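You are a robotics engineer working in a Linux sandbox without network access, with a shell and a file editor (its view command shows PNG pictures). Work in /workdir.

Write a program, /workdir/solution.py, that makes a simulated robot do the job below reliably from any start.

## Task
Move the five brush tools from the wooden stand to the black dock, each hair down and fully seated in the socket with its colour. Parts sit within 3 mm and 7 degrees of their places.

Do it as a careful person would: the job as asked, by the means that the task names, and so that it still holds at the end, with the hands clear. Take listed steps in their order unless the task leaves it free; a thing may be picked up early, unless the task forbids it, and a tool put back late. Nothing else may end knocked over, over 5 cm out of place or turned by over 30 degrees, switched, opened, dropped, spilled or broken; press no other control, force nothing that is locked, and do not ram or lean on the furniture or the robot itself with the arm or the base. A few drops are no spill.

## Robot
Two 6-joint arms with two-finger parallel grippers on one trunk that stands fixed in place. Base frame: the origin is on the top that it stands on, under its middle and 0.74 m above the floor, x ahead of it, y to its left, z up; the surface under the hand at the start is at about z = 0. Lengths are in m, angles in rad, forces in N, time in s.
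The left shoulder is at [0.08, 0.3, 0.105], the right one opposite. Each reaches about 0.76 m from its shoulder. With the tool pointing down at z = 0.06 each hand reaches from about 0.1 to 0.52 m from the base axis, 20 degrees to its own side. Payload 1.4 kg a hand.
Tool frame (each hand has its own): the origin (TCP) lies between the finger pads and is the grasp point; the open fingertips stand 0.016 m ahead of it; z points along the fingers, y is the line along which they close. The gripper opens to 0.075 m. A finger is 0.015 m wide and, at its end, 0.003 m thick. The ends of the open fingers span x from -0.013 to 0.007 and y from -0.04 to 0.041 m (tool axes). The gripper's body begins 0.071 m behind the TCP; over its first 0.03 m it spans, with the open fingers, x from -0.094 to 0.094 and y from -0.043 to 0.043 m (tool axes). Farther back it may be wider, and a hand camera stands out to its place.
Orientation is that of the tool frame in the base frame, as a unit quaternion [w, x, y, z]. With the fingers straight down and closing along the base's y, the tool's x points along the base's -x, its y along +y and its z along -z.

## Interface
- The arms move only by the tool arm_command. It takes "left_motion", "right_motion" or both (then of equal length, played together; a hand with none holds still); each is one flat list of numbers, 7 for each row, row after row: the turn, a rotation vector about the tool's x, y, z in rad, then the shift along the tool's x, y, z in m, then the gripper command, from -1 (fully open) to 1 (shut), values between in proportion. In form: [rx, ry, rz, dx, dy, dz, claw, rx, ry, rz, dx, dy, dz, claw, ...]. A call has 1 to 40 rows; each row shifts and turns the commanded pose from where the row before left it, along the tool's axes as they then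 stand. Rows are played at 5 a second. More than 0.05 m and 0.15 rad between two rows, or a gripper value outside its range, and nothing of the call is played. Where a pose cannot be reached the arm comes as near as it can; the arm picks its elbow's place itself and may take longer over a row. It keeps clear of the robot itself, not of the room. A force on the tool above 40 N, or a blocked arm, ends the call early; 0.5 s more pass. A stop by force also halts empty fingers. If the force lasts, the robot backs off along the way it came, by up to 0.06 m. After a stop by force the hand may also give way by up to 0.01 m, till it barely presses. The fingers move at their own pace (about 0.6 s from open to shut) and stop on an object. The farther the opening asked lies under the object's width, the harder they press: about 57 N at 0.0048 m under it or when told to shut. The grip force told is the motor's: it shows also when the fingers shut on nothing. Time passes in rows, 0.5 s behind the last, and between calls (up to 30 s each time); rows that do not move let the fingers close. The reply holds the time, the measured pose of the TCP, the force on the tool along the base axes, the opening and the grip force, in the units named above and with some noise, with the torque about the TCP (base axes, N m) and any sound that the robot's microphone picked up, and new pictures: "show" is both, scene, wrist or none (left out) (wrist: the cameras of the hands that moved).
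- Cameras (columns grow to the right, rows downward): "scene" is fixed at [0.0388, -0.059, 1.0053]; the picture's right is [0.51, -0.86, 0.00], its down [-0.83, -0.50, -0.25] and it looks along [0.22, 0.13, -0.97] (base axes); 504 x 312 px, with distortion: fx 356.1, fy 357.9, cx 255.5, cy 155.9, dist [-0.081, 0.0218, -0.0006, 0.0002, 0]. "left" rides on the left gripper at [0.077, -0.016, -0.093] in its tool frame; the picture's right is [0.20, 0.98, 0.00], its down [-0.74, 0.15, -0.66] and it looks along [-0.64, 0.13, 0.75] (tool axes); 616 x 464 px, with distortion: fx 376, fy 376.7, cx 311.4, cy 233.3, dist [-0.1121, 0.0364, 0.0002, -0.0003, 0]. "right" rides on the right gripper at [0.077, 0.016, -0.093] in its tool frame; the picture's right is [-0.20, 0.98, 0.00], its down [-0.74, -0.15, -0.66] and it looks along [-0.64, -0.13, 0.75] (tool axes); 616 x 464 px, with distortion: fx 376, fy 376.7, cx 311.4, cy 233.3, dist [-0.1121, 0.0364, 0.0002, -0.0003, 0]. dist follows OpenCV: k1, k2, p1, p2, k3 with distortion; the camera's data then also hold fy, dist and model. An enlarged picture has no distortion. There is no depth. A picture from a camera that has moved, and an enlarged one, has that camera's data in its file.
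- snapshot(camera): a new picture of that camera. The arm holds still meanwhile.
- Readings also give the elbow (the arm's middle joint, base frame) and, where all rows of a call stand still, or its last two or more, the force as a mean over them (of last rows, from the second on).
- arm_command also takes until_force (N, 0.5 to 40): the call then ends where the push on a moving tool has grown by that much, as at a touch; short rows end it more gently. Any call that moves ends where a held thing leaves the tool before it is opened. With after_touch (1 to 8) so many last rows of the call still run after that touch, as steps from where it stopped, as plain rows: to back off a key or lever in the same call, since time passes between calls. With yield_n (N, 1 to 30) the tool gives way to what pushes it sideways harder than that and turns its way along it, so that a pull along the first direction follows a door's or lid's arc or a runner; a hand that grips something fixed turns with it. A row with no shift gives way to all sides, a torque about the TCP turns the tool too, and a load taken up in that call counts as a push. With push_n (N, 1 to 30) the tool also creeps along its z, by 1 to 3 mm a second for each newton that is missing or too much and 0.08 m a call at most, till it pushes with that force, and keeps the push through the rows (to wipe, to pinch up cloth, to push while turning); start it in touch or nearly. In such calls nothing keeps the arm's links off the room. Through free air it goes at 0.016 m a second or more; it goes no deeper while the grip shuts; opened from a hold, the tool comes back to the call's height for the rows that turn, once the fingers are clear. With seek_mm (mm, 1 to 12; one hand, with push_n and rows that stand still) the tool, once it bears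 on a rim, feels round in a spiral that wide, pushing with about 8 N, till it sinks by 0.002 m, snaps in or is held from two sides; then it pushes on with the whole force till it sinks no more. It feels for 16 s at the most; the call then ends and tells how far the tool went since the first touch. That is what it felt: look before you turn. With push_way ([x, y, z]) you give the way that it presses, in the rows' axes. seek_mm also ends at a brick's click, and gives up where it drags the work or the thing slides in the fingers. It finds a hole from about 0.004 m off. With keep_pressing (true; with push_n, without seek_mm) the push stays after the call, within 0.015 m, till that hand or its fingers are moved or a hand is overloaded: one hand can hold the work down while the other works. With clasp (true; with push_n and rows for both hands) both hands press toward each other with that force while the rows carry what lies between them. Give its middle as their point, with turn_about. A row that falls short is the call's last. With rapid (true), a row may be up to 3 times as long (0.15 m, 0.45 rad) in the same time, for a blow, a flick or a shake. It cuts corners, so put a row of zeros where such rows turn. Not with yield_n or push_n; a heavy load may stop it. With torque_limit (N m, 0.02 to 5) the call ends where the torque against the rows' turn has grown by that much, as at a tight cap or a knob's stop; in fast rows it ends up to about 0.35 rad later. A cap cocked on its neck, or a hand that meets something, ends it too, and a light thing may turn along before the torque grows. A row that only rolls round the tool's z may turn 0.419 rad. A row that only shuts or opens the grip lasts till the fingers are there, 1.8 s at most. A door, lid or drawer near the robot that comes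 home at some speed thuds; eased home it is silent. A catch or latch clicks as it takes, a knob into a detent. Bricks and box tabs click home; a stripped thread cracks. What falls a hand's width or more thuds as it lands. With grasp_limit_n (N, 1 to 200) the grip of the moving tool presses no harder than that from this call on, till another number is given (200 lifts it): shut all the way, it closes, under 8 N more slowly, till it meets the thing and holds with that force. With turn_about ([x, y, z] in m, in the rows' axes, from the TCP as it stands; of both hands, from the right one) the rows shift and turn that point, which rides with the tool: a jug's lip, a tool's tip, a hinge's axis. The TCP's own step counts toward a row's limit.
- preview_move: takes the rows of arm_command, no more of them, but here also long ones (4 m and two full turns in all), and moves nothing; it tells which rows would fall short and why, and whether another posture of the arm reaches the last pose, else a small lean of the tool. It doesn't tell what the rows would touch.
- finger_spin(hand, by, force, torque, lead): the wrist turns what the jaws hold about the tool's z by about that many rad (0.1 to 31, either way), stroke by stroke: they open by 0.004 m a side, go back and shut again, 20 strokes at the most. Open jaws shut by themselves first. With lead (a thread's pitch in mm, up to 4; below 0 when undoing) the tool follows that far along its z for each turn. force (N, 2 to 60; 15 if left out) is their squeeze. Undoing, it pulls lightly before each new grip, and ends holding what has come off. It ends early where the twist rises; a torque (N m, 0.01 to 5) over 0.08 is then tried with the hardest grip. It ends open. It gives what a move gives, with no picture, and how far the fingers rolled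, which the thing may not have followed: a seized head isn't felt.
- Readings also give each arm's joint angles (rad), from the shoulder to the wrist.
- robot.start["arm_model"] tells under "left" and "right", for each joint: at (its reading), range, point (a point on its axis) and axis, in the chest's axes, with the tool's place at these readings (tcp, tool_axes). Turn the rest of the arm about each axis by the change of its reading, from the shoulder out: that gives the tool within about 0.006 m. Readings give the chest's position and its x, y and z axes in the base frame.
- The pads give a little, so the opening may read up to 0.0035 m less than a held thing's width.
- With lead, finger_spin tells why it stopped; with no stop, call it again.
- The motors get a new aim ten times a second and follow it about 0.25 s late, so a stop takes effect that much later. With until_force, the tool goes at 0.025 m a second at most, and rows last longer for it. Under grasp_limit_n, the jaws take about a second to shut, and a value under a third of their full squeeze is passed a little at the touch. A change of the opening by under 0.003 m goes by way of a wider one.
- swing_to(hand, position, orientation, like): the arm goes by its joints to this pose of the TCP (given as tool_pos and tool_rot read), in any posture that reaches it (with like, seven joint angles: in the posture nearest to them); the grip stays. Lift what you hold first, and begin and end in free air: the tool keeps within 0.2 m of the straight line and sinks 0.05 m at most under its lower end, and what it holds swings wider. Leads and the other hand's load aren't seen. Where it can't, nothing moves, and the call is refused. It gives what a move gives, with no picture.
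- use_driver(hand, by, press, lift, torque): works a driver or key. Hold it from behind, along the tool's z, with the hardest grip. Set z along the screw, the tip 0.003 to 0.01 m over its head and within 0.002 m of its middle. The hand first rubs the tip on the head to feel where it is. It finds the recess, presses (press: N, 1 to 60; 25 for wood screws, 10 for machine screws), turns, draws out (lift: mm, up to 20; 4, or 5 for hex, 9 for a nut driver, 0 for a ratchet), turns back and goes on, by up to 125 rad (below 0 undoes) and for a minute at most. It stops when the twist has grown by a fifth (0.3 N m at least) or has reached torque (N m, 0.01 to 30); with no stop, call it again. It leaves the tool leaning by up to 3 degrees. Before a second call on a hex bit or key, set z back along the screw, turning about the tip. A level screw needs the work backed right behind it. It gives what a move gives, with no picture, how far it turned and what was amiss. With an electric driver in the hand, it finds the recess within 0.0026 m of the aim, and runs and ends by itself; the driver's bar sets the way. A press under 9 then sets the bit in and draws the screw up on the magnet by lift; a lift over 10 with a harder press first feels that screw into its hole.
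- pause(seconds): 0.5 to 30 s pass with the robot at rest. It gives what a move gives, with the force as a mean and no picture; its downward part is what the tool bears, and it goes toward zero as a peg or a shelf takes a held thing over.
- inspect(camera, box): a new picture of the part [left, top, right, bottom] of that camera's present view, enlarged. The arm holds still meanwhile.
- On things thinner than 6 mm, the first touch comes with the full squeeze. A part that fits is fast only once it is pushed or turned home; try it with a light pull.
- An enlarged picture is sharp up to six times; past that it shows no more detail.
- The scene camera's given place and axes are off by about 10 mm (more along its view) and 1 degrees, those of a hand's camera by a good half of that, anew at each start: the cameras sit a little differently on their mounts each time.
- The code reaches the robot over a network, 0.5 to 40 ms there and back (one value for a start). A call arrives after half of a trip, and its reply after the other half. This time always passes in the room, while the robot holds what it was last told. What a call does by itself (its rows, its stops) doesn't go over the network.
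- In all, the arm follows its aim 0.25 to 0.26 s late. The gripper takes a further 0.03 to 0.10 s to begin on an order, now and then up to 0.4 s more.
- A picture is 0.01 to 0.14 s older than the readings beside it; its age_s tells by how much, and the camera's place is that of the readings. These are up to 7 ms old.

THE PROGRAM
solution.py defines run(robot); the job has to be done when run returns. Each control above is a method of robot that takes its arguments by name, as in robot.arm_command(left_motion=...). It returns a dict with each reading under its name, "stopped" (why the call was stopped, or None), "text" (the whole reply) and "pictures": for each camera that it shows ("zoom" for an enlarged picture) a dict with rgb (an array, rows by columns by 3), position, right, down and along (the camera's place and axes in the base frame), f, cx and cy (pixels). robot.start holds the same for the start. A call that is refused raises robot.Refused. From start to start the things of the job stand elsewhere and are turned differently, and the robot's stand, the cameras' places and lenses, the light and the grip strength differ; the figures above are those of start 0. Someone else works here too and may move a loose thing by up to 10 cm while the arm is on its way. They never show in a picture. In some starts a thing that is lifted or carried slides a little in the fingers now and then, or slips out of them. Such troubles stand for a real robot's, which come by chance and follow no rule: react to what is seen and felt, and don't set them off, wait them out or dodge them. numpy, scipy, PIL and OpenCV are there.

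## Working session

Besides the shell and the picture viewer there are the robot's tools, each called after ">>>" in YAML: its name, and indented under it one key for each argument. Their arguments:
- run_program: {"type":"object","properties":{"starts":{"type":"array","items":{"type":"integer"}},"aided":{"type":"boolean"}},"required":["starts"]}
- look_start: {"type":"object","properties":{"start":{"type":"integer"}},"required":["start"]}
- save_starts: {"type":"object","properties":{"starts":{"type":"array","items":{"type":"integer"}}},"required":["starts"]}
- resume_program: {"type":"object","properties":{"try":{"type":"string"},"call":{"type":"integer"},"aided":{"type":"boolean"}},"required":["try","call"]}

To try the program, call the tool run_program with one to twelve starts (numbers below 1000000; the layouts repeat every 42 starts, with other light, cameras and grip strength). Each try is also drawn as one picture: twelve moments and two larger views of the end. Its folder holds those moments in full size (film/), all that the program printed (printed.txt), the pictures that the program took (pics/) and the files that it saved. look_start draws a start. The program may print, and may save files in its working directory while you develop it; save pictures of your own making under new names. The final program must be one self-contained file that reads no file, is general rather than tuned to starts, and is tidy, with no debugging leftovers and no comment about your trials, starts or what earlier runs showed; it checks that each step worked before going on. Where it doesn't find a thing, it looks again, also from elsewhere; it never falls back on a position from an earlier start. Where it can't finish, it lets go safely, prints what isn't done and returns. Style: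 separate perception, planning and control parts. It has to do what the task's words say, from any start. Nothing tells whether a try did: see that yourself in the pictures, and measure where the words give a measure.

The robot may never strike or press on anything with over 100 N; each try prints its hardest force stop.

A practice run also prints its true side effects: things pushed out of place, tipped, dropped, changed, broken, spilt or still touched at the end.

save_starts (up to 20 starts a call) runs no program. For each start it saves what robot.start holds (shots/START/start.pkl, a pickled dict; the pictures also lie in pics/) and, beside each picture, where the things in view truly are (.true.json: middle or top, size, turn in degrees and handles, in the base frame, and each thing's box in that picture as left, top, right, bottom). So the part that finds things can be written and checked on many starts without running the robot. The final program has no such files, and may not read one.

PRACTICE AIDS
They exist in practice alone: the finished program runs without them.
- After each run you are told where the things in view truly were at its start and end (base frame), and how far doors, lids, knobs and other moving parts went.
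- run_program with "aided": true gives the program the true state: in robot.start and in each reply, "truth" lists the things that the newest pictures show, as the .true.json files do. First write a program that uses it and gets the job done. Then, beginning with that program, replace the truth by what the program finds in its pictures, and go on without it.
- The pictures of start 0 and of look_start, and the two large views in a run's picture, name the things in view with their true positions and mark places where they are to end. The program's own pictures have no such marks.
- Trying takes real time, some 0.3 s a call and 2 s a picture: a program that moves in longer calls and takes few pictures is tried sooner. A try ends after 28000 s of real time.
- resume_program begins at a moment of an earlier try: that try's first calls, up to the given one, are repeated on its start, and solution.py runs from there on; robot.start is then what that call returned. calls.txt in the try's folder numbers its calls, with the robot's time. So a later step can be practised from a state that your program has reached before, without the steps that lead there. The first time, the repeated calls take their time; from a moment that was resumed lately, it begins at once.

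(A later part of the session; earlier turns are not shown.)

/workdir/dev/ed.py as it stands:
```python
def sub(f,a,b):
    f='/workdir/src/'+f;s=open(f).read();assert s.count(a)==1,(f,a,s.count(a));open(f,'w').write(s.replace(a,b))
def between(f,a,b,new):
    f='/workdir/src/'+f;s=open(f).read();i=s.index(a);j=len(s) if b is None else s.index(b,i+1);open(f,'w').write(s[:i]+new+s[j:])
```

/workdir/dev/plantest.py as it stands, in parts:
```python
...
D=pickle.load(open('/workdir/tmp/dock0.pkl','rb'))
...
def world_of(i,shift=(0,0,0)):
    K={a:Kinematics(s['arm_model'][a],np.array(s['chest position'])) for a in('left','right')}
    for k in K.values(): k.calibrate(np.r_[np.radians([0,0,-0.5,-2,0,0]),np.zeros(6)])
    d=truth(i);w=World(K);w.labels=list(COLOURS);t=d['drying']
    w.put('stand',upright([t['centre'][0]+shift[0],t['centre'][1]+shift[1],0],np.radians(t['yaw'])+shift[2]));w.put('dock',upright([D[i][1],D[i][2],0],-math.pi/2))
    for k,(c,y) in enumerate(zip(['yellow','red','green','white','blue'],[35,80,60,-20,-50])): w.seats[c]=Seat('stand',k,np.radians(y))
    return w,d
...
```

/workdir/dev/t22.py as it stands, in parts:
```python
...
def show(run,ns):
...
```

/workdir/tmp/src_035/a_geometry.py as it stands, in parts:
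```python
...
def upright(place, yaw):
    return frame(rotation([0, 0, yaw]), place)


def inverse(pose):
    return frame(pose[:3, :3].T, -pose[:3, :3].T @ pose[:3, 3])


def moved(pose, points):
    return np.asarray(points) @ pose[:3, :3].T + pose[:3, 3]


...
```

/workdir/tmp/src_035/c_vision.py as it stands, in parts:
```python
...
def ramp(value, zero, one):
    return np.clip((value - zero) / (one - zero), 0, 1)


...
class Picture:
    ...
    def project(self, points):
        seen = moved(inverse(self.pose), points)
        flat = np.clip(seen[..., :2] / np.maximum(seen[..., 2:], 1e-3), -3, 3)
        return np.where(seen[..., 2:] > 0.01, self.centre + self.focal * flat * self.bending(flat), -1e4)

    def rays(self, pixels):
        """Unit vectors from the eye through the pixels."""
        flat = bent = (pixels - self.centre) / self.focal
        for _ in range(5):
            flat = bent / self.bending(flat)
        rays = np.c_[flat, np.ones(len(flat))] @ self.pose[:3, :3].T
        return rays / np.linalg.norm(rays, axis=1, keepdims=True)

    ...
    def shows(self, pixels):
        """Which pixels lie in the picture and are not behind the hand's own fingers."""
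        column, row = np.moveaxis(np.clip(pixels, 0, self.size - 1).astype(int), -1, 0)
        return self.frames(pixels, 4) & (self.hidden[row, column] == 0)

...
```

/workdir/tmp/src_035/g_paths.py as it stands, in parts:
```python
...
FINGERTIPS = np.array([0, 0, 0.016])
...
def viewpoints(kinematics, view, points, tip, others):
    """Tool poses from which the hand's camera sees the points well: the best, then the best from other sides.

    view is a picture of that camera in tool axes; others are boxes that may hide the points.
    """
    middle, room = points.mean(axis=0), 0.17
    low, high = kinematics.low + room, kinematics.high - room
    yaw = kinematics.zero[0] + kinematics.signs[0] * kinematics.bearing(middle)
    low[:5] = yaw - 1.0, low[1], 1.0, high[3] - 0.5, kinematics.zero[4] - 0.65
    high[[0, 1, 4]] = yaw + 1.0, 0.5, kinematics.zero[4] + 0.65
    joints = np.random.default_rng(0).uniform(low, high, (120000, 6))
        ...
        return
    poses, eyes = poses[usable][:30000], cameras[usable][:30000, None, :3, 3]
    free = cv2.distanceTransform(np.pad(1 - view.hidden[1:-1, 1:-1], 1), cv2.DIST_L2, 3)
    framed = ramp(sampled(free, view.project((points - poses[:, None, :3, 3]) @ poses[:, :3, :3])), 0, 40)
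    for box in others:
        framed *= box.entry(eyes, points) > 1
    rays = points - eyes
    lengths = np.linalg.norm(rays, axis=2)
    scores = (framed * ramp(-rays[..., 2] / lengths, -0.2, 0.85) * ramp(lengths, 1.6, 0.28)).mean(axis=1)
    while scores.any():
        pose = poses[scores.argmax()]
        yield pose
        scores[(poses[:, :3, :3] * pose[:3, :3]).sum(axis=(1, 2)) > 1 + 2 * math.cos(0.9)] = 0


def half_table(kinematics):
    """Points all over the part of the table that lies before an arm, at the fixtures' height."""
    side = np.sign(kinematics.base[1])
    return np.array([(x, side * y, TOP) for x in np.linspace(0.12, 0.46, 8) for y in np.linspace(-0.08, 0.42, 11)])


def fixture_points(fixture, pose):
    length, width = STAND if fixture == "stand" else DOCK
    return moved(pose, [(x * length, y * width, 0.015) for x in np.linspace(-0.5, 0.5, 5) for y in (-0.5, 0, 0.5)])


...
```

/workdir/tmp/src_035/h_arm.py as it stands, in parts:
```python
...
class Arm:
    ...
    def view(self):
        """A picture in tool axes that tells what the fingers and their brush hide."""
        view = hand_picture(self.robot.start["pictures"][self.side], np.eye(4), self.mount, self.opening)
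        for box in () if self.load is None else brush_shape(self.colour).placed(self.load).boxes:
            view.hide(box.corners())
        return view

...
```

View /workdir/tmp/v.png

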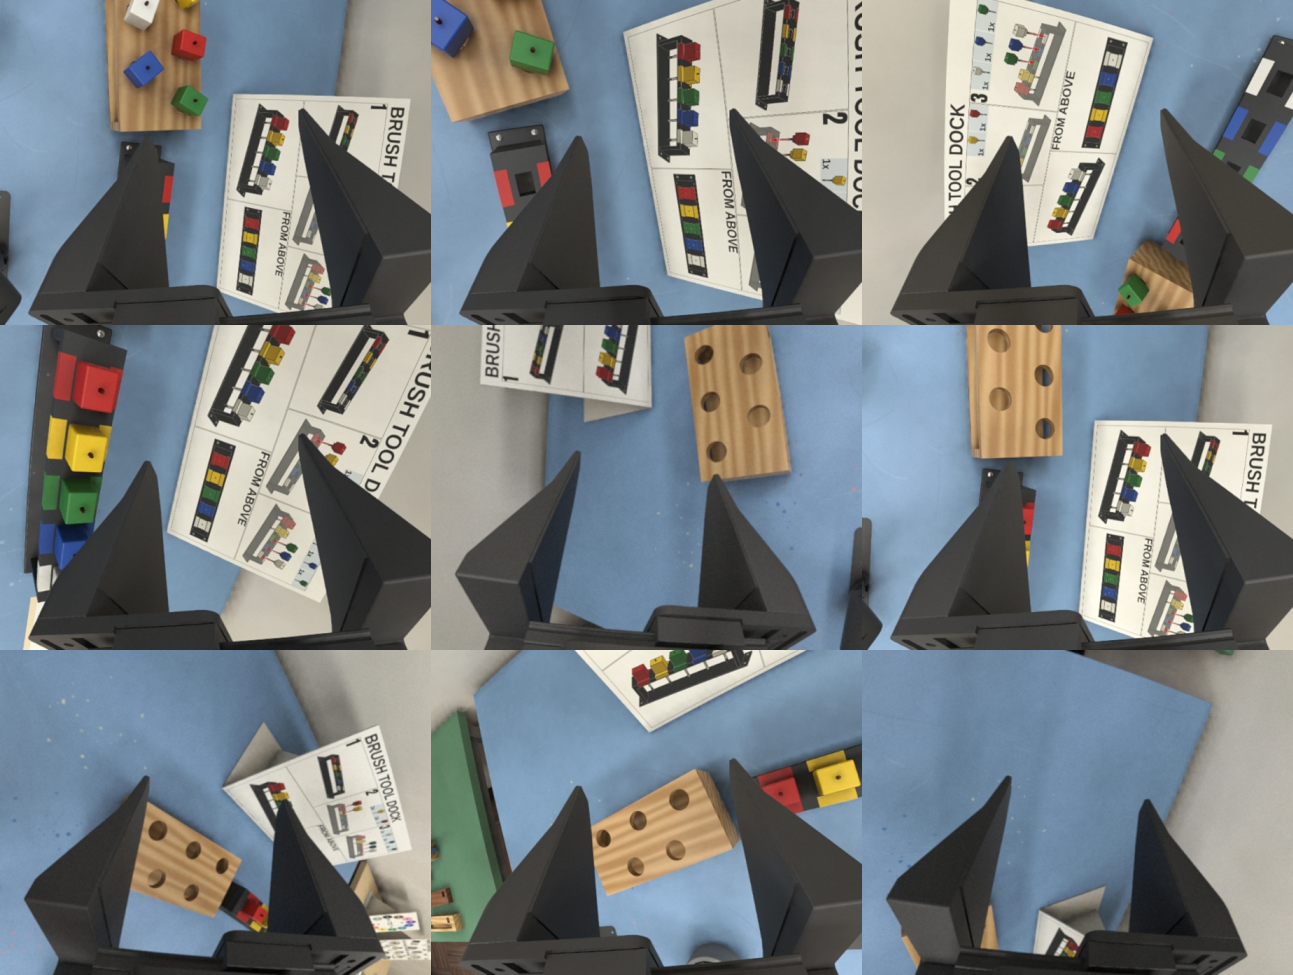

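```bash
cd /workdir/dev && export OMP_NUM_THREADS=1 OPENBLAS_NUM_THREADS=1 && grep -n "def search_table" -A28 ../src/c_vision.py; cat > t39.py <<'EOF'
"""How much of each fixture the overview looks show."""
from plantest import *
class Rob:
    start=s;Refused=KeyError
arms={a:Arm(Rob,a) for a in MOUNTS};w,_=world_of(0)
docks=sorted({(round(D[i][1],3),round(D[i][2],3)) for i in range(42)});print(docks)
for a in MOUNTS:
    k=w.kinematics[a];v=arms[a].view()
    for pose in itertools.islice(viewpoints(k,v,half_table(k),FINGERTIPS,()),4):
        vis=lambda pts:v.shows(v.project(moved(inverse(pose),pts))).mean()
        st=[vis(fixture_points('stand',world_of(i)[0].pose('stand'))) for i in range(42)]
        print(a,pose[:3,3],'half %.2f'%vis(half_table(k)),'docks',np.array([vis(fixture_points('dock',upright((x,y,TOP),np.pi/2))) for x,y in docks]),'stands',np.percentile(st,(0,10,50)))
for x,y in docks:
    pts=fixture_points('dock',upright((x,y,TOP),np.pi/2));v=arms['right'].view()
    print(x,y,[v.shows(v.project(moved(inverse(pose),pts))).mean().round(2).item() for pose in itertools.islice(viewpoints(w.kinematics['right'],v,pts,FINGERTIPS,()),3)])
EOF
python t39.py; cat > /tmp/e.py <<'EOF'
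from ed import *
between('g_paths.py','    scores = (framed','def half_table','''    worth = framed * ramp(-rays[..., 2] / lengths, -0.2, 0.85) * ramp(lengths, 1.6, 0.28)
    while worth.any():
        best = worth.sum(axis=1).argmax()
        yield poses[best]
        worth *= 1 - 0.85 * framed[best]
        worth[(poses[:, :3, :3] * poses[best, :3, :3]).sum(axis=(1, 2)) > 1 + 2 * math.cos(0.9)] = 0


''')
sub('g_paths.py','''sees the points well: the best, then the best from other sides.
''','''sees the points well: the best, then others for what that misses.
''')
EOF
python - < /tmp/e.py; python t39.py
```

```text
220:def search_table(picture, shape, yaws, step=0.003):
221-    """The upright pose at the fixtures' height, anywhere before the robot, that the picture shows best."""
222-    border = round(0.17 / step)
223-    xs, ys = np.arange(-0.05, 0.67, step), np.arange(-0.62, 0.62, step)
224-    planes = {}
225-    for point, surface in shape.spots:
226-        if (surface, point[2]) not in planes:
227-            places = np.stack(np.meshgrid(xs, ys, TOP + point[2], indexing="ij"), axis=-1)[:, :, 0]
228-            planes[surface, point[2]] = sampled(picture.maps[surface], picture.project(places))
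229-    best = (0.0, np.eye(4))
230-    for yaw in yaws:
231-        found, rot = {}, rotation([0, 0, yaw])
232-        for point, surface in shape.spots:
233-            row, column = border + np.rint(rot @ point / step)[:2].astype(int)
234-            found.setdefault(surface, []).append(
235-                planes[surface, point[2]][row:row + len(xs) - 2 * border, column:column + len(ys) - 2 * border])
236-        scores = np.prod([sum(values) / len(values) for values in found.values()], axis=0)
237-        row, column = np.unravel_index(scores.argmax(), scores.shape)
238-        if scores.max() > best[0]:
239-            best = scores.max(), upright((xs[border + row], ys[border + column], TOP), yaw)
240-    return best
[(np.float64(0.256), np.float64(-0.093)), (np.float64(0.259), np.float64(-0.108)), (np.float64(0.262), np.float64(-0.234)), (np.float64(0.268), np.float64(-0.219)), (np.float64(0.271), np.float64(-0.234)), (np.float64(0.274), np.float64(-0.276)), (np.float64(0.274), np.float64(-0.081)), (np.float64(0.28), np.float64(-0.222)), (np.float64(0.28), np.float64(-0.219)), (np.float64(0.286), np.float64(-0.174)), (np.float64(0.289), np.float64(-0.135)), (np.float64(0.292), np.float64(-0.138)), (np.float64(0.295), np.float64(-0.225)), (np.float64(0.298), np.float64(-0.18)), (np.float64(0.301), np.float64(-0.183)), (np.float64(0.31), np.float64(-0.201)), (np.float64(0.31), np.float64(-0.177)), (np.float64(0.313), np.float64(-0.204)), (np.float64(0.319), np.float64(-0.303)), (np.float64(0.319), np.float64(-0.267)), (np.float64(0.322), np.float64(-0.246)), (np.float64(0.322), np.float64(-0.225)), (np.float64(0.322), np.float64(-0.198)), (np.float64(0.322), np.float64(-0.18)), (np.float64(0.325), np.float64(-0.306)), (np.float64(0.325), np.float64(-0.285)), (np.float64(0.325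), np.float64(-0.198)), (np.float64(0.328), np.float64(-0.189)), (np.float64(0.331), np.float64(-0.291)), (np.float64(0.331), np.float64(-0.189)), (np.float64(0.334), np.float64(-0.204)), (np.float64(0.334), np.float64(-0.195)), (np.float64(0.337), np.float64(-0.306)), (np.float64(0.337), np.float64(-0.282)), (np.float64(0.337), np.float64(-0.228)), (np.float64(0.337), np.float64(-0.201)), (np.float64(0.337), np.float64(-0.189)), (np.float64(0.343), np.float64(-0.294)), (np.float64(0.343), np.float64(-0.18)), (np.float64(0.349), np.float64(-0.177)), (np.float64(0.358), np.float64(-0.198))]
left [0.19 0.13 0.3 ] half 0.74 docks [0.4  0.4  0.   0.07 0.   0.   0.4  0.07 0.13 0.2  0.4  0.33 0.07 0.2  0.2  0.2  0.2  0.2  0.   0.   0.   0.13 0.2  0.2  0.   0.   0.2  0.2  0.   0.2  0.2  0.2  0.   0.   0.2  0.2  0.2  0.   0.2
 0.2  0.2 ] stands [0.6  0.67 0.93]
left [0.29 0.28 0.35] half 0.61 docks [0.53 0.53 0.13 0.27 0.13 0.13 0.53 0.27 0.27 0.4  0.47 0.47 0.2  0.4  0.4  0.33 0.4  0.33 0.   0.13 0.2  0.2  0.27 0.33 0.   0.07 0.27 0.33 0.07 0.33 0.27 0.27 0.   0.07 0.2  0.27 0.27 0.   0.33
 0.27 0.2 ] stands [0.33 0.47 0.8 ]
left [0.24 0.37 0.19] half 0.67 docks [0.27 0.27 0.   0.07 0.07 0.   0.47 0.13 0.13 0.2  0.33 0.33 0.13 0.2  0.2  0.2  0.27 0.2  0.   0.07 0.13 0.2  0.2  0.27 0.   0.   0.2  0.27 0.   0.27 0.2  0.27 0.   0.   0.2  0.27 0.27 0.   0.33
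 0.33 0.33] stands [0.2  0.27 0.8 ]
left [0.19 0.13 0.22] half 0.51 docks [0.6  0.53 0.2  0.27 0.27 0.2  0.67 0.4  0.4  0.53 0.6  0.6  0.4  0.6  0.6  0.53 0.6  0.53 0.33 0.4  0.53 0.53 0.53 0.67 0.33 0.33 0.6  0.67 0.33 0.67 0.6  0.6  0.33 0.4  0.53 0.6  0.67 0.4  0.73
 0.73 0.67] stands [0.47 0.53 0.73]
right [ 0.19 -0.13  0.3 ] half 0.74 docks [0.73 0.87 0.6  0.67 0.6  0.6  0.73 0.8  0.8  1.   1.   1.   0.87 1.   1.   1.   1.   1.   0.73 0.8  0.8  0.93 1.   1.   0.73 0.8  1.   1.   0.8  1.   1.   1.   0.73 0.8  0.93 1.   1.   0.8  1.
 1.   1.  ] stands [0.   0.01 0.3 ]
right [ 0.29 -0.28  0.35] half 0.61 docks [0.73 0.73 0.73 0.53 0.73 0.6  0.8  0.73 0.67 0.8  0.73 0.73 0.87 0.8  0.8  0.8  0.8  0.8  0.8  0.73 0.87 0.93 0.8  0.8  0.8  0.73 0.8  0.8  0.73 0.8  0.8  0.8  0.87 0.8  0.93 0.8  0.87 0.8  0.87
 0.93 0.87] stands [0.   0.13 0.27]
right [ 0.24 -0.37  0.19] half 0.67 docks [0.6  0.67 0.73 1.   1.   0.87 0.87 1.   1.   1.   1.   1.   1.   1.   1.   1.   1.   1.   0.8  1.   1.   1.   1.   1.   0.8  0.93 1.   1.   0.87 1.   1.   1.   0.8  0.93 1.   1.   1.   0.87 1.
 1.   1.  ] stands [0.   0.07 0.23]
right [ 0.19 -0.13  0.22] half 0.52 docks [0.73 0.73 0.67 0.6  0.6  0.33 0.87 0.6  0.53 0.6  0.67 0.67 0.53 0.6  0.6  0.47 0.6  0.47 0.33 0.4  0.53 0.47 0.53 0.6  0.33 0.27 0.53 0.53 0.27 0.6  0.53 0.53 0.27 0.33 0.47 0.53 0.6  0.27 0.6
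 0.6  0.6 ] stands [0.13 0.27 0.63]
0.256 -0.093 [1.0, 0.93, 0.8]
0.259 -0.108 [1.0, 0.93, 1.0]
0.262 -0.234 [1.0, 0.93, 0.8]
0.268 -0.219 [0.93, 0.93, 0.87]
0.271 -0.234 [0.93, 0.93, 0.87]
0.274 -0.276 [1.0, 0.93, 0.73]
0.274 -0.081 [1.0, 1.0, 0.93]
0.28 -0.222 [1.0, 0.93, 0.8]
0.28 -0.219 [1.0, 0.93, 0.8]
0.286 -0.174 [1.0, 0.93, 0.93]
0.289 -0.135 [1.0, 1.0, 0.8]
0.292 -0.138 [1.0, 1.0, 0.8]
0.295 -0.225 [1.0, 0.93, 0.87]
0.298 -0.18 [1.0, 0.93, 0.8]
0.301 -0.183 [1.0, 1.0, 0.8]
0.31 -0.201 [1.0, 1.0, 0.87]
0.31 -0.177 [1.0, 1.0, 0.8]
0.313 -0.204 [1.0, 1.0, 0.93]
0.319 -0.303 [1.0, 1.0, 0.93]
0.319 -0.267 [1.0, 1.0, 0.93]
0.322 -0.246 [1.0, 1.0, 0.93]
0.322 -0.225 [1.0, 1.0, 1.0]
0.322 -0.198 [1.0, 1.0, 0.8]
0.322 -0.18 [1.0, 1.0, 0.93]
0.325 -0.306 [1.0, 1.0, 0.93]
0.325 -0.285 [1.0, 1.0, 1.0]
0.325 -0.198 [1.0, 1.0, 0.8]
0.328 -0.189 [1.0, 1.0, 0.93]
0.331 -0.291 [1.0, 1.0, 0.93]
0.331 -0.189 [1.0, 1.0, 0.93]
0.334 -0.204 [1.0, 1.0, 1.0]
0.334 -0.195 [1.0, 1.0, 0.93]
0.337 -0.306 [1.0, 1.0, 0.93]
0.337 -0.282 [1.0, 1.0, 1.0]
0.337 -0.228 [1.0, 1.0, 1.0]
0.337 -0.201 [1.0, 1.0, 1.0]
0.337 -0.189 [1.0, 1.0, 0.93]
0.343 -0.294 [1.0, 1.0, 0.93]
0.343 -0.18 [1.0, 1.0, 1.0]
0.349 -0.177 [1.0, 1.0, 1.0]
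0.358 -0.198 [1.0, 1.0, 1.0]
[(np.float64(0.256), np.float64(-0.093)), (np.float64(0.259), np.float64(-0.108)), (np.float64(0.262), np.float64(-0.234)), (np.float64(0.268), np.float64(-0.219)), (np.float64(0.271), np.float64(-0.234)), (np.float64(0.274), np.float64(-0.276)), (np.float64(0.274), np.float64(-0.081)), (np.float64(0.28), np.float64(-0.222)), (np.float64(0.28), np.float64(-0.219)), (np.float64(0.286), np.float64(-0.174)), (np.float64(0.289), np.float64(-0.135)), (np.float64(0.292), np.float64(-0.138)), (np.float64(0.295), np.float64(-0.225)), (np.float64(0.298), np.float64(-0.18)), (np.float64(0.301), np.float64(-0.183)), (np.float64(0.31), np.float64(-0.201)), (np.float64(0.31), np.float64(-0.177)), (np.float64(0.313), np.float64(-0.204)), (np.float64(0.319), np.float64(-0.303)), (np.float64(0.319), np.float64(-0.267)), (np.float64(0.322), np.float64(-0.246)), (np.float64(0.322), np.float64(-0.225)), (np.float64(0.322), np.float64(-0.198)), (np.float64(0.322), np.float64(-0.18)), (np.float64(0.325), np.float64(-0.306)), (np.float64(0.325), np.float64(-0.285)), (np.float64(0.325), np.float64(-0.198)), (np.float64(0.328), np.float64(-0.189)), (np.float64(0.331), np.float64(-0.291)), (np.float64(0.331), np.float64(-0.189)), (np.float64(0.334), np.float64(-0.204)), (np.float64(0.334), np.float64(-0.195)), (np.float64(0.337), np.float64(-0.306)), (np.float64(0.337), np.float64(-0.282)), (np.float64(0.337), np.float64(-0.228)), (np.float64(0.337), np.float64(-0.201)), (np.float64(0.337), np.float64(-0.189)), (np.float64(0.343), np.float64(-0.294)), (np.float64(0.343), np.float64(-0.18)), (np.float64(0.349), np.float64(-0.177)), (np.float64(0.358), np.float64(-0.198))]
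left [0.19 0.13 0.3 ] half 0.74 docks [0.4  0.4  0.   0.07 0.   0.   0.4  0.07 0.13 0.2  0.4  0.33 0.07 0.2  0.2  0.2  0.2  0.2  0.   0.   0.   0.13 0.2  0.2  0.   0.   0.2  0.2  0.   0.2  0.2  0.2  0.   0.   0.2  0.2  0.2  0.   0.2
 0.2  0.2 ] stands [0.6  0.67 0.93]
left [0.23 0.37 0.22] half 0.72 docks [0.47 0.47 0.13 0.13 0.13 0.07 0.53 0.2  0.2  0.33 0.47 0.47 0.27 0.33 0.33 0.33 0.4  0.33 0.13 0.2  0.27 0.33 0.33 0.47 0.13 0.13 0.4  0.47 0.13 0.47 0.4  0.47 0.13 0.27 0.33 0.47 0.47 0.2  0.47
 0.53 0.47] stands [0.47 0.6  0.87]
left [0.29 0.12 0.33] half 0.47 docks [0.8  0.73 0.4  0.4  0.4  0.2  0.73 0.4  0.4  0.6  0.6  0.6  0.4  0.53 0.47 0.4  0.47 0.4  0.27 0.27 0.4  0.4  0.4  0.47 0.33 0.27 0.4  0.4  0.33 0.4  0.47 0.47 0.4  0.4  0.47 0.47 0.47 0.4  0.47
 0.47 0.6 ] stands [0.13 0.47 0.67]
left [0.29 0.31 0.2 ] half 0.33 docks [0. 0. 0. 0. 0. 0. 0. 0. 0. 0. 0. 0. 0. 0. 0. 0. 0. 0. 0. 0. 0. 0. 0. 0. 0. 0. 0. 0. 0. 0. 0. 0. 0. 0. 0. 0. 0. 0. 0. 0. 0.] stands [0.   0.   0.07]
right [ 0.19 -0.13  0.3 ] half 0.74 docks [0.73 0.87 0.6  0.67 0.6  0.6  0.73 0.8  0.8  1.   1.   1.   0.87 1.   1.   1.   1.   1.   0.73 0.8  0.8  0.93 1.   1.   0.73 0.8  1.   1.   0.8  1.   1.   1.   0.73 0.8  0.93 1.   1.   0.8  1.
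 1.   1.  ] stands [0.   0.01 0.3 ]
right [ 0.25 -0.27  0.18] half 0.33 docks [0.33 0.4  0.67 0.6  0.6  0.67 0.27 0.6  0.6  0.47 0.4  0.4  0.47 0.47 0.4  0.47 0.47 0.47 0.4  0.47 0.47 0.4  0.4  0.4  0.47 0.47 0.4  0.4  0.4  0.33 0.33 0.47 0.47 0.47 0.4  0.4  0.4  0.47 0.4
 0.33 0.33] stands [0. 0. 0.]
right [ 0.29 -0.12  0.33] half 0.47 docks [0.6  0.6  0.13 0.4  0.2  0.2  0.67 0.47 0.53 0.4  0.73 0.73 0.6  0.4  0.4  0.53 0.47 0.53 0.4  0.33 0.33 0.6  0.53 0.47 0.4  0.4  0.53 0.53 0.4  0.53 0.6  0.53 0.4  0.4  0.6  0.6  0.53 0.4  0.6
 0.6  0.6 ] stands [0.33 0.47 0.77]
right [ 0.24 -0.36  0.22] half 0.62 docks [0.6  0.6  0.93 0.93 0.93 1.   0.67 1.   1.   0.93 0.8  0.8  1.   0.93 1.   1.   1.   1.   0.8  1.   1.   1.   1.   1.   0.8  0.93 1.   1.   0.8  1.   1.   1.   0.8  1.   1.   1.   1.   0.8  1.
 1.   1.  ] stands [0.   0.   0.07]
0.256 -0.093 [1.0, 0.8, 0.93]
0.259 -0.108 [1.0, 0.93, 0.8]
0.262 -0.234 [1.0, 0.93, 0.8]
0.268 -0.219 [0.93, 0.93, 0.87]
0.271 -0.234 [0.93, 0.93, 0.8]
0.274 -0.276 [1.0, 0.93, 0.73]
0.274 -0.081 [1.0, 1.0, 0.93]
0.28 -0.222 [1.0, 0.93, 0.53]
0.28 -0.219 [1.0, 0.93, 0.53]
0.286 -0.174 [1.0, 0.93, 0.73]
0.289 -0.135 [1.0, 1.0, 0.73]
0.292 -0.138 [1.0, 1.0, 0.8]
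0.295 -0.225 [1.0, 0.93, 0.87]
0.298 -0.18 [1.0, 0.93, 0.8]
0.301 -0.183 [1.0, 1.0, 0.8]
0.31 -0.201 [1.0, 1.0, 0.93]
0.31 -0.177 [1.0, 1.0, 0.8]
0.313 -0.204 [1.0, 1.0, 1.0]
0.319 -0.303 [1.0, 1.0, 0.93]
0.319 -0.267 [1.0, 1.0, 0.93]
0.322 -0.246 [1.0, 1.0, 0.93]
0.322 -0.225 [1.0, 1.0, 1.0]
0.322 -0.198 [1.0, 1.0, 0.8]
0.322 -0.18 [1.0, 1.0, 0.8]
0.325 -0.306 [1.0, 1.0, 0.73]
0.325 -0.285 [1.0, 1.0, 0.87]
0.325 -0.198 [1.0, 1.0, 0.8]
0.328 -0.189 [1.0, 1.0, 0.8]
0.331 -0.291 [1.0, 1.0, 0.73]
0.331 -0.189 [1.0, 1.0, 0.8]
0.334 -0.204 [1.0, 1.0, 0.93]
0.334 -0.195 [1.0, 1.0, 0.8]
0.337 -0.306 [1.0, 1.0, 0.87]
0.337 -0.282 [1.0, 1.0, 1.0]
0.337 -0.228 [1.0, 1.0, 0.93]
0.337 -0.201 [1.0, 1.0, 0.93]
0.337 -0.189 [1.0, 1.0, 0.93]
0.343 -0.294 [1.0, 1.0, 1.0]
0.343 -0.18 [1.0, 1.0, 1.0]
0.349 -0.177 [1.0, 1.0, 1.0]
0.358 -0.198 [1.0, 1.0, 1.0]
```

```bash
cd /workdir && diff -rq src tmp/src_035; diff src/g_paths.py tmp/src_035/g_paths.py; wc -l src/*.py; cat src/i_lookout.py
```

```text
Files src/g_paths.py and tmp/src_035/g_paths.py differ
84c84
<     """Tool poses from which the hand's camera sees the points well: the best, then others for what that misses.
---
>     """Tool poses from which the hand's camera sees the points well: the best, then the best from other sides.
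111,116c111,115
<     worth = framed * ramp(-rays[..., 2] / lengths, -0.2, 0.85) * ramp(lengths, 1.6, 0.28)
<     while worth.any():
<         best = worth.sum(axis=1).argmax()
<         yield poses[best]
<         worth *= 1 - 0.85 * framed[best]
<         worth[(poses[:, :3, :3] * poses[best, :3, :3]).sum(axis=(1, 2)) > 1 + 2 * math.cos(0.9)] = 0
---
>     scores = (framed * ramp(-rays[..., 2] / lengths, -0.2, 0.85) * ramp(lengths, 1.6, 0.28)).mean(axis=1)
>     while scores.any():
>         pose = poses[scores.argmax()]
>         yield pose
>         scores[(poses[:, :3, :3] * pose[:3, :3]).sum(axis=(1, 2)) > 1 + 2 * math.cos(0.9)] = 0
    13 src/0_head.py
   202 src/a_geometry.py
   216 src/b_shapes.py
   240 src/c_vision.py
    95 src/d_finding.py
   124 src/d_lost.py
   124 src/e_world.py
   158 src/f_planning.py
   116 src/f_rescue.py
   142 src/g_paths.py
   241 src/h_arm.py
   188 src/i_lookout.py
   228 src/j_job.py
  2087 total
# ---------------------------------------------------------------- control: looking

OTHER = {"left": "right", "right": "left", "stand": "dock", "dock": "stand"}
LEAST_SCORE = 0.2
SURE_FIXTURE = 0.56
SURE_BLOCK = 0.4
LEAST_EDGES = 40
LIKELY_LOOSE = 0.94
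SURE_LOOSE = 1.02
MOST_EXAMINED = 12


class Lookout:
    """Points the hands' cameras at things and keeps the world up to date."""

    def __init__(self, arms, world):
        self.arms, self.world = arms, world
        self.unsure = {"dock", "stand"}

    def take(self, side):
        """The arm of that side, with the other one out of its way."""
        self.arms[OTHER[side]].park()
        return self.arms[side]

    def missing(self):
        held = [arm.colour for arm in self.arms.values()]
        return [colour for colour in COLOURS if colour not in self.world.seats and colour not in held]

    def look_at(self, side, points, choice, others=()):
        """A picture of the points from the best viewpoint, or from one of the next best; None if there is none."""
        arm = self.arms[side]
        pose = next(itertools.islice(viewpoints(arm.kinematics, arm.view(), points, arm.tip, others), choice, None), None)
        if pose is None:
            return None
        if arm.load is None:
            arm.set_opening(FULL_OPENING)
        self.take(side).travel(pose)
        return arm.picture()

    def obstacles(self, arm, fixture):
        """What may hide parts of a fixture from a hand's camera."""
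        held = [] if arm.load is None else brush_shape(arm.colour).placed(arm.pose @ arm.load).boxes
        return held + self.world.boxes(OTHER[fixture]) + self.world.loose_boxes()

    def take_in(self, arm, picture, fixture, fit):
        """Updates the world and the arm's pose by a sighting, and moves the picture's camera to match."""
        tool = self.world.take_in(arm.side, arm.joints, fixture, inverse(arm.pose) @ fit.pose)
        arm.correction = tool @ inverse(arm.pose) @ arm.correction
        picture.pose = tool @ arm.mount

    def sight(self, arm, fixture):
        """Looks at a fixture whose place is about known, and at the brush in the hand."""
        picture, world = arm.picture(), self.world
        if arm.load is not None:
            brush = locate_held(picture, arm.colour, arm.pose, arm.pose @ arm.load, world.boxes(fixture))
            arm.load = inverse(arm.pose) @ brush
        shape, guess, others = world.shape(fixture), world.pose(fixture), self.obstacles(arm, fixture)
        if len(expected_edges(picture, shape.placed(guess), others).points) < LEAST_EDGES:
            return picture
        fit = locate_fixture(picture, shape, guess, others, world.doubt(arm.side, arm.joints, fixture), arm.pose)
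        if not is_sure(fit, SURE_FIXTURE):
            self.unsure.add(fixture)
            raise Setback(f"the {fixture} is not where it was")
        self.take_in(arm, picture, fixture, fit)
        return picture

    def sight_block(self, arm, colour):
        """The pose of a brush that the hand is close to and that should be in its seat."""
        world, seat = self.world, self.world.seats[colour]
        doubt = ASKEW if colour in world.unproven else SEATED
        picture = self.sight(arm, seat.fixture)
        fit = locate_block(picture, colour, world.seat_pose(seat), world.boxes(seat.fixture, colour), doubt)
        if not is_sure(fit, SURE_BLOCK):
            self.unsure.add(seat.fixture)
            raise Setback(f"the {colour} brush is not where it was")
        if seat.fixture == "stand":
            world.seats[colour] = seat._replace(yaw=yaw_of(inverse(world.pose("stand")) @ fit.pose))
        if fit.pose[2, 3] - TOP < 0.002 and lean_of(fit.pose) < 0.06:
            world.unproven.discard(colour)
        return fit.pose

    def search(self, picture, fixture):
        """Where on the table a picture shows the fixture, or None."""
        if picture is None:
            return None
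        if fixture in self.world.found:
            yaws = yaw_of(self.world.pose(fixture)) + np.radians(np.arange(-80, 80, 2))
        else:
            yaws = np.radians(np.arange(-180, 180 if fixture == "stand" else 0, 2))
        score, pose = search_table(picture, self.world.shape(fixture), yaws)
        return pose if score > LEAST_SCORE else None

    def clues(self, fixture):
        """Places where the fixture may be: where it was, then where views over the whole table show it."""
        sides = ["left", "right"]
        if fixture in self.world.found:
            yield self.world.pose(fixture)
        elif OTHER[fixture] in self.world.found and self.world.pose(OTHER[fixture])[1, 3] > 0:
            sides.reverse()
        for choice, side in itertools.product(range(3), sides):
            pose = self.search(self.look_at(side, half_table(self.arms[side].kinematics), choice), fixture)
            if pose is not None:
                yield pose

    def survey(self, fixture):
        """Finds a fixture and the brushes in it. A brush that shows from no side counts as missing."""
        world = self.world
        colours = world.colours_in(fixture) + self.missing()
        expected = set(colours if fixture == "stand" else world.colours_in(fixture))
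        for guess in self.clues(fixture):
            readings = []
            for choice in range(3):
                side = "left" if guess[1, 3] > 0 else "right"
                picture = self.look_at(side, fixture_points(fixture, guess), choice)
                guess = self.search(picture, fixture)
                if guess is None:
                    break
                blocks = self.read(self.arms[side], picture, fixture, guess, colours)
                readings += [] if blocks is None else [blocks]
                if readings and expected <= set().union(*readings):
                    break
            if readings:
                world.seats = {colour: seat for colour, seat in world.seats.items() if seat.fixture != fixture}
                world.seats.update({colour: Seat(fixture, *place) for blocks in readings for colour, place in blocks.items()})
                world.loose = {colour: pose for colour, pose in world.loose.items() if colour not in world.seats}
                self.unsure.discard(fixture)
                return
        raise Setback(f"the {fixture} is not to be found")

    def read(self, arm, picture, fixture, guess, colours):
        """Takes in the fixture that a picture shows near the guess. Returns its brushes, or None if it is unclear."""
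        world, others = self.world, self.obstacles(arm, fixture)
        pose, labels = locate_fixture(picture, world.shape(fixture), guess, others).pose, world.labels
        if fixture == "dock" and fixture not in world.found:
            labels = read_labels(picture, pose, others)
            if labels is None:
                return None
        bare = stand_shape() if fixture == "stand" else dock_shape(labels)
        fit, blocks = read_fixture(picture, fixture, bare, pose, colours, others)
        if not is_sure(fit, SURE_FIXTURE):
            return None
        world.labels = labels
        if fixture not in world.found:
            world.put(fixture, fit.pose)
        self.take_in(arm, picture, fixture, fit)
        return blocks

    def patches(self, colour, points, choice):
        """Looks at the points, and gives the score, brush pose and patch of all that may be the brush, best first."""
        others = self.world.boxes("stand") + self.world.boxes("dock")
        picture = self.look_at("left" if points[:, 1].mean() > 0 else "right", points, choice, others)
        patches = [] if picture is None else patches_in(picture, colour, self.world.label_boxes(colour), others)
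        return sorted(((*fit_brush([patch]), patch) for patch in patches), key=lambda option: -option[0])

    def examine(self, colour, first, place):
        """The pose of the brush that a patch belongs to, told by looks from other sides; None if it is no brush."""
        patches, score, pose = [first], 0.0, None
        for look in looks_around(place, 0.04):
            patches += [patch for own, _, patch in self.patches(colour, *look) if own > 0.85 and may_be_one([*patches, patch])][:1]
            if len(patches) > 1:
                score, pose = fit_brush(patches)
            if len(patches) > 2 and score > SURE_LOOSE:
                break
        return pose if score > (SURE_LOOSE if len(patches) < 3 else LIKELY_LOOSE) else None

    def find_loose(self, colour):
        """Searches the table for a brush, beginning where it was last. Returns whether it was found."""
        start, examined = self.world.loose.get(colour, self.world.pose("stand"))[:3, 3], []
        for look in looks_over_table(start):
            for score, guess, patch in self.patches(colour, *look):
                place = moved(guess, HEAD_MIDDLE)
                if score > LIKELY_LOOSE and len(examined) < MOST_EXAMINED and all(patch.miss(old) > 0.025 for old in examined):
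                    examined.append(place)
                    pose = self.examine(colour, patch, place)
                    if pose is not None:
                        self.world.loose[colour] = pose
                        return True
        return False

    def sight_loose(self, arm, colour, guess):
        """The pose of a loose brush that the hand is close to; None if its head is hidden from here."""
        picture, others = arm.picture(), self.world.boxes("stand") + self.world.boxes("dock")
        if len(expected_edges(picture, head_shape(colour).placed(guess), others).points) < LEAST_EDGES / 2:
            return None
        fit = locate_loose(picture, colour, guess, others)
        if not is_sure(fit, SURE_BLOCK):
            raise Setback(f"the {colour} brush does not lie where it seemed to")
        return fit.pose
```

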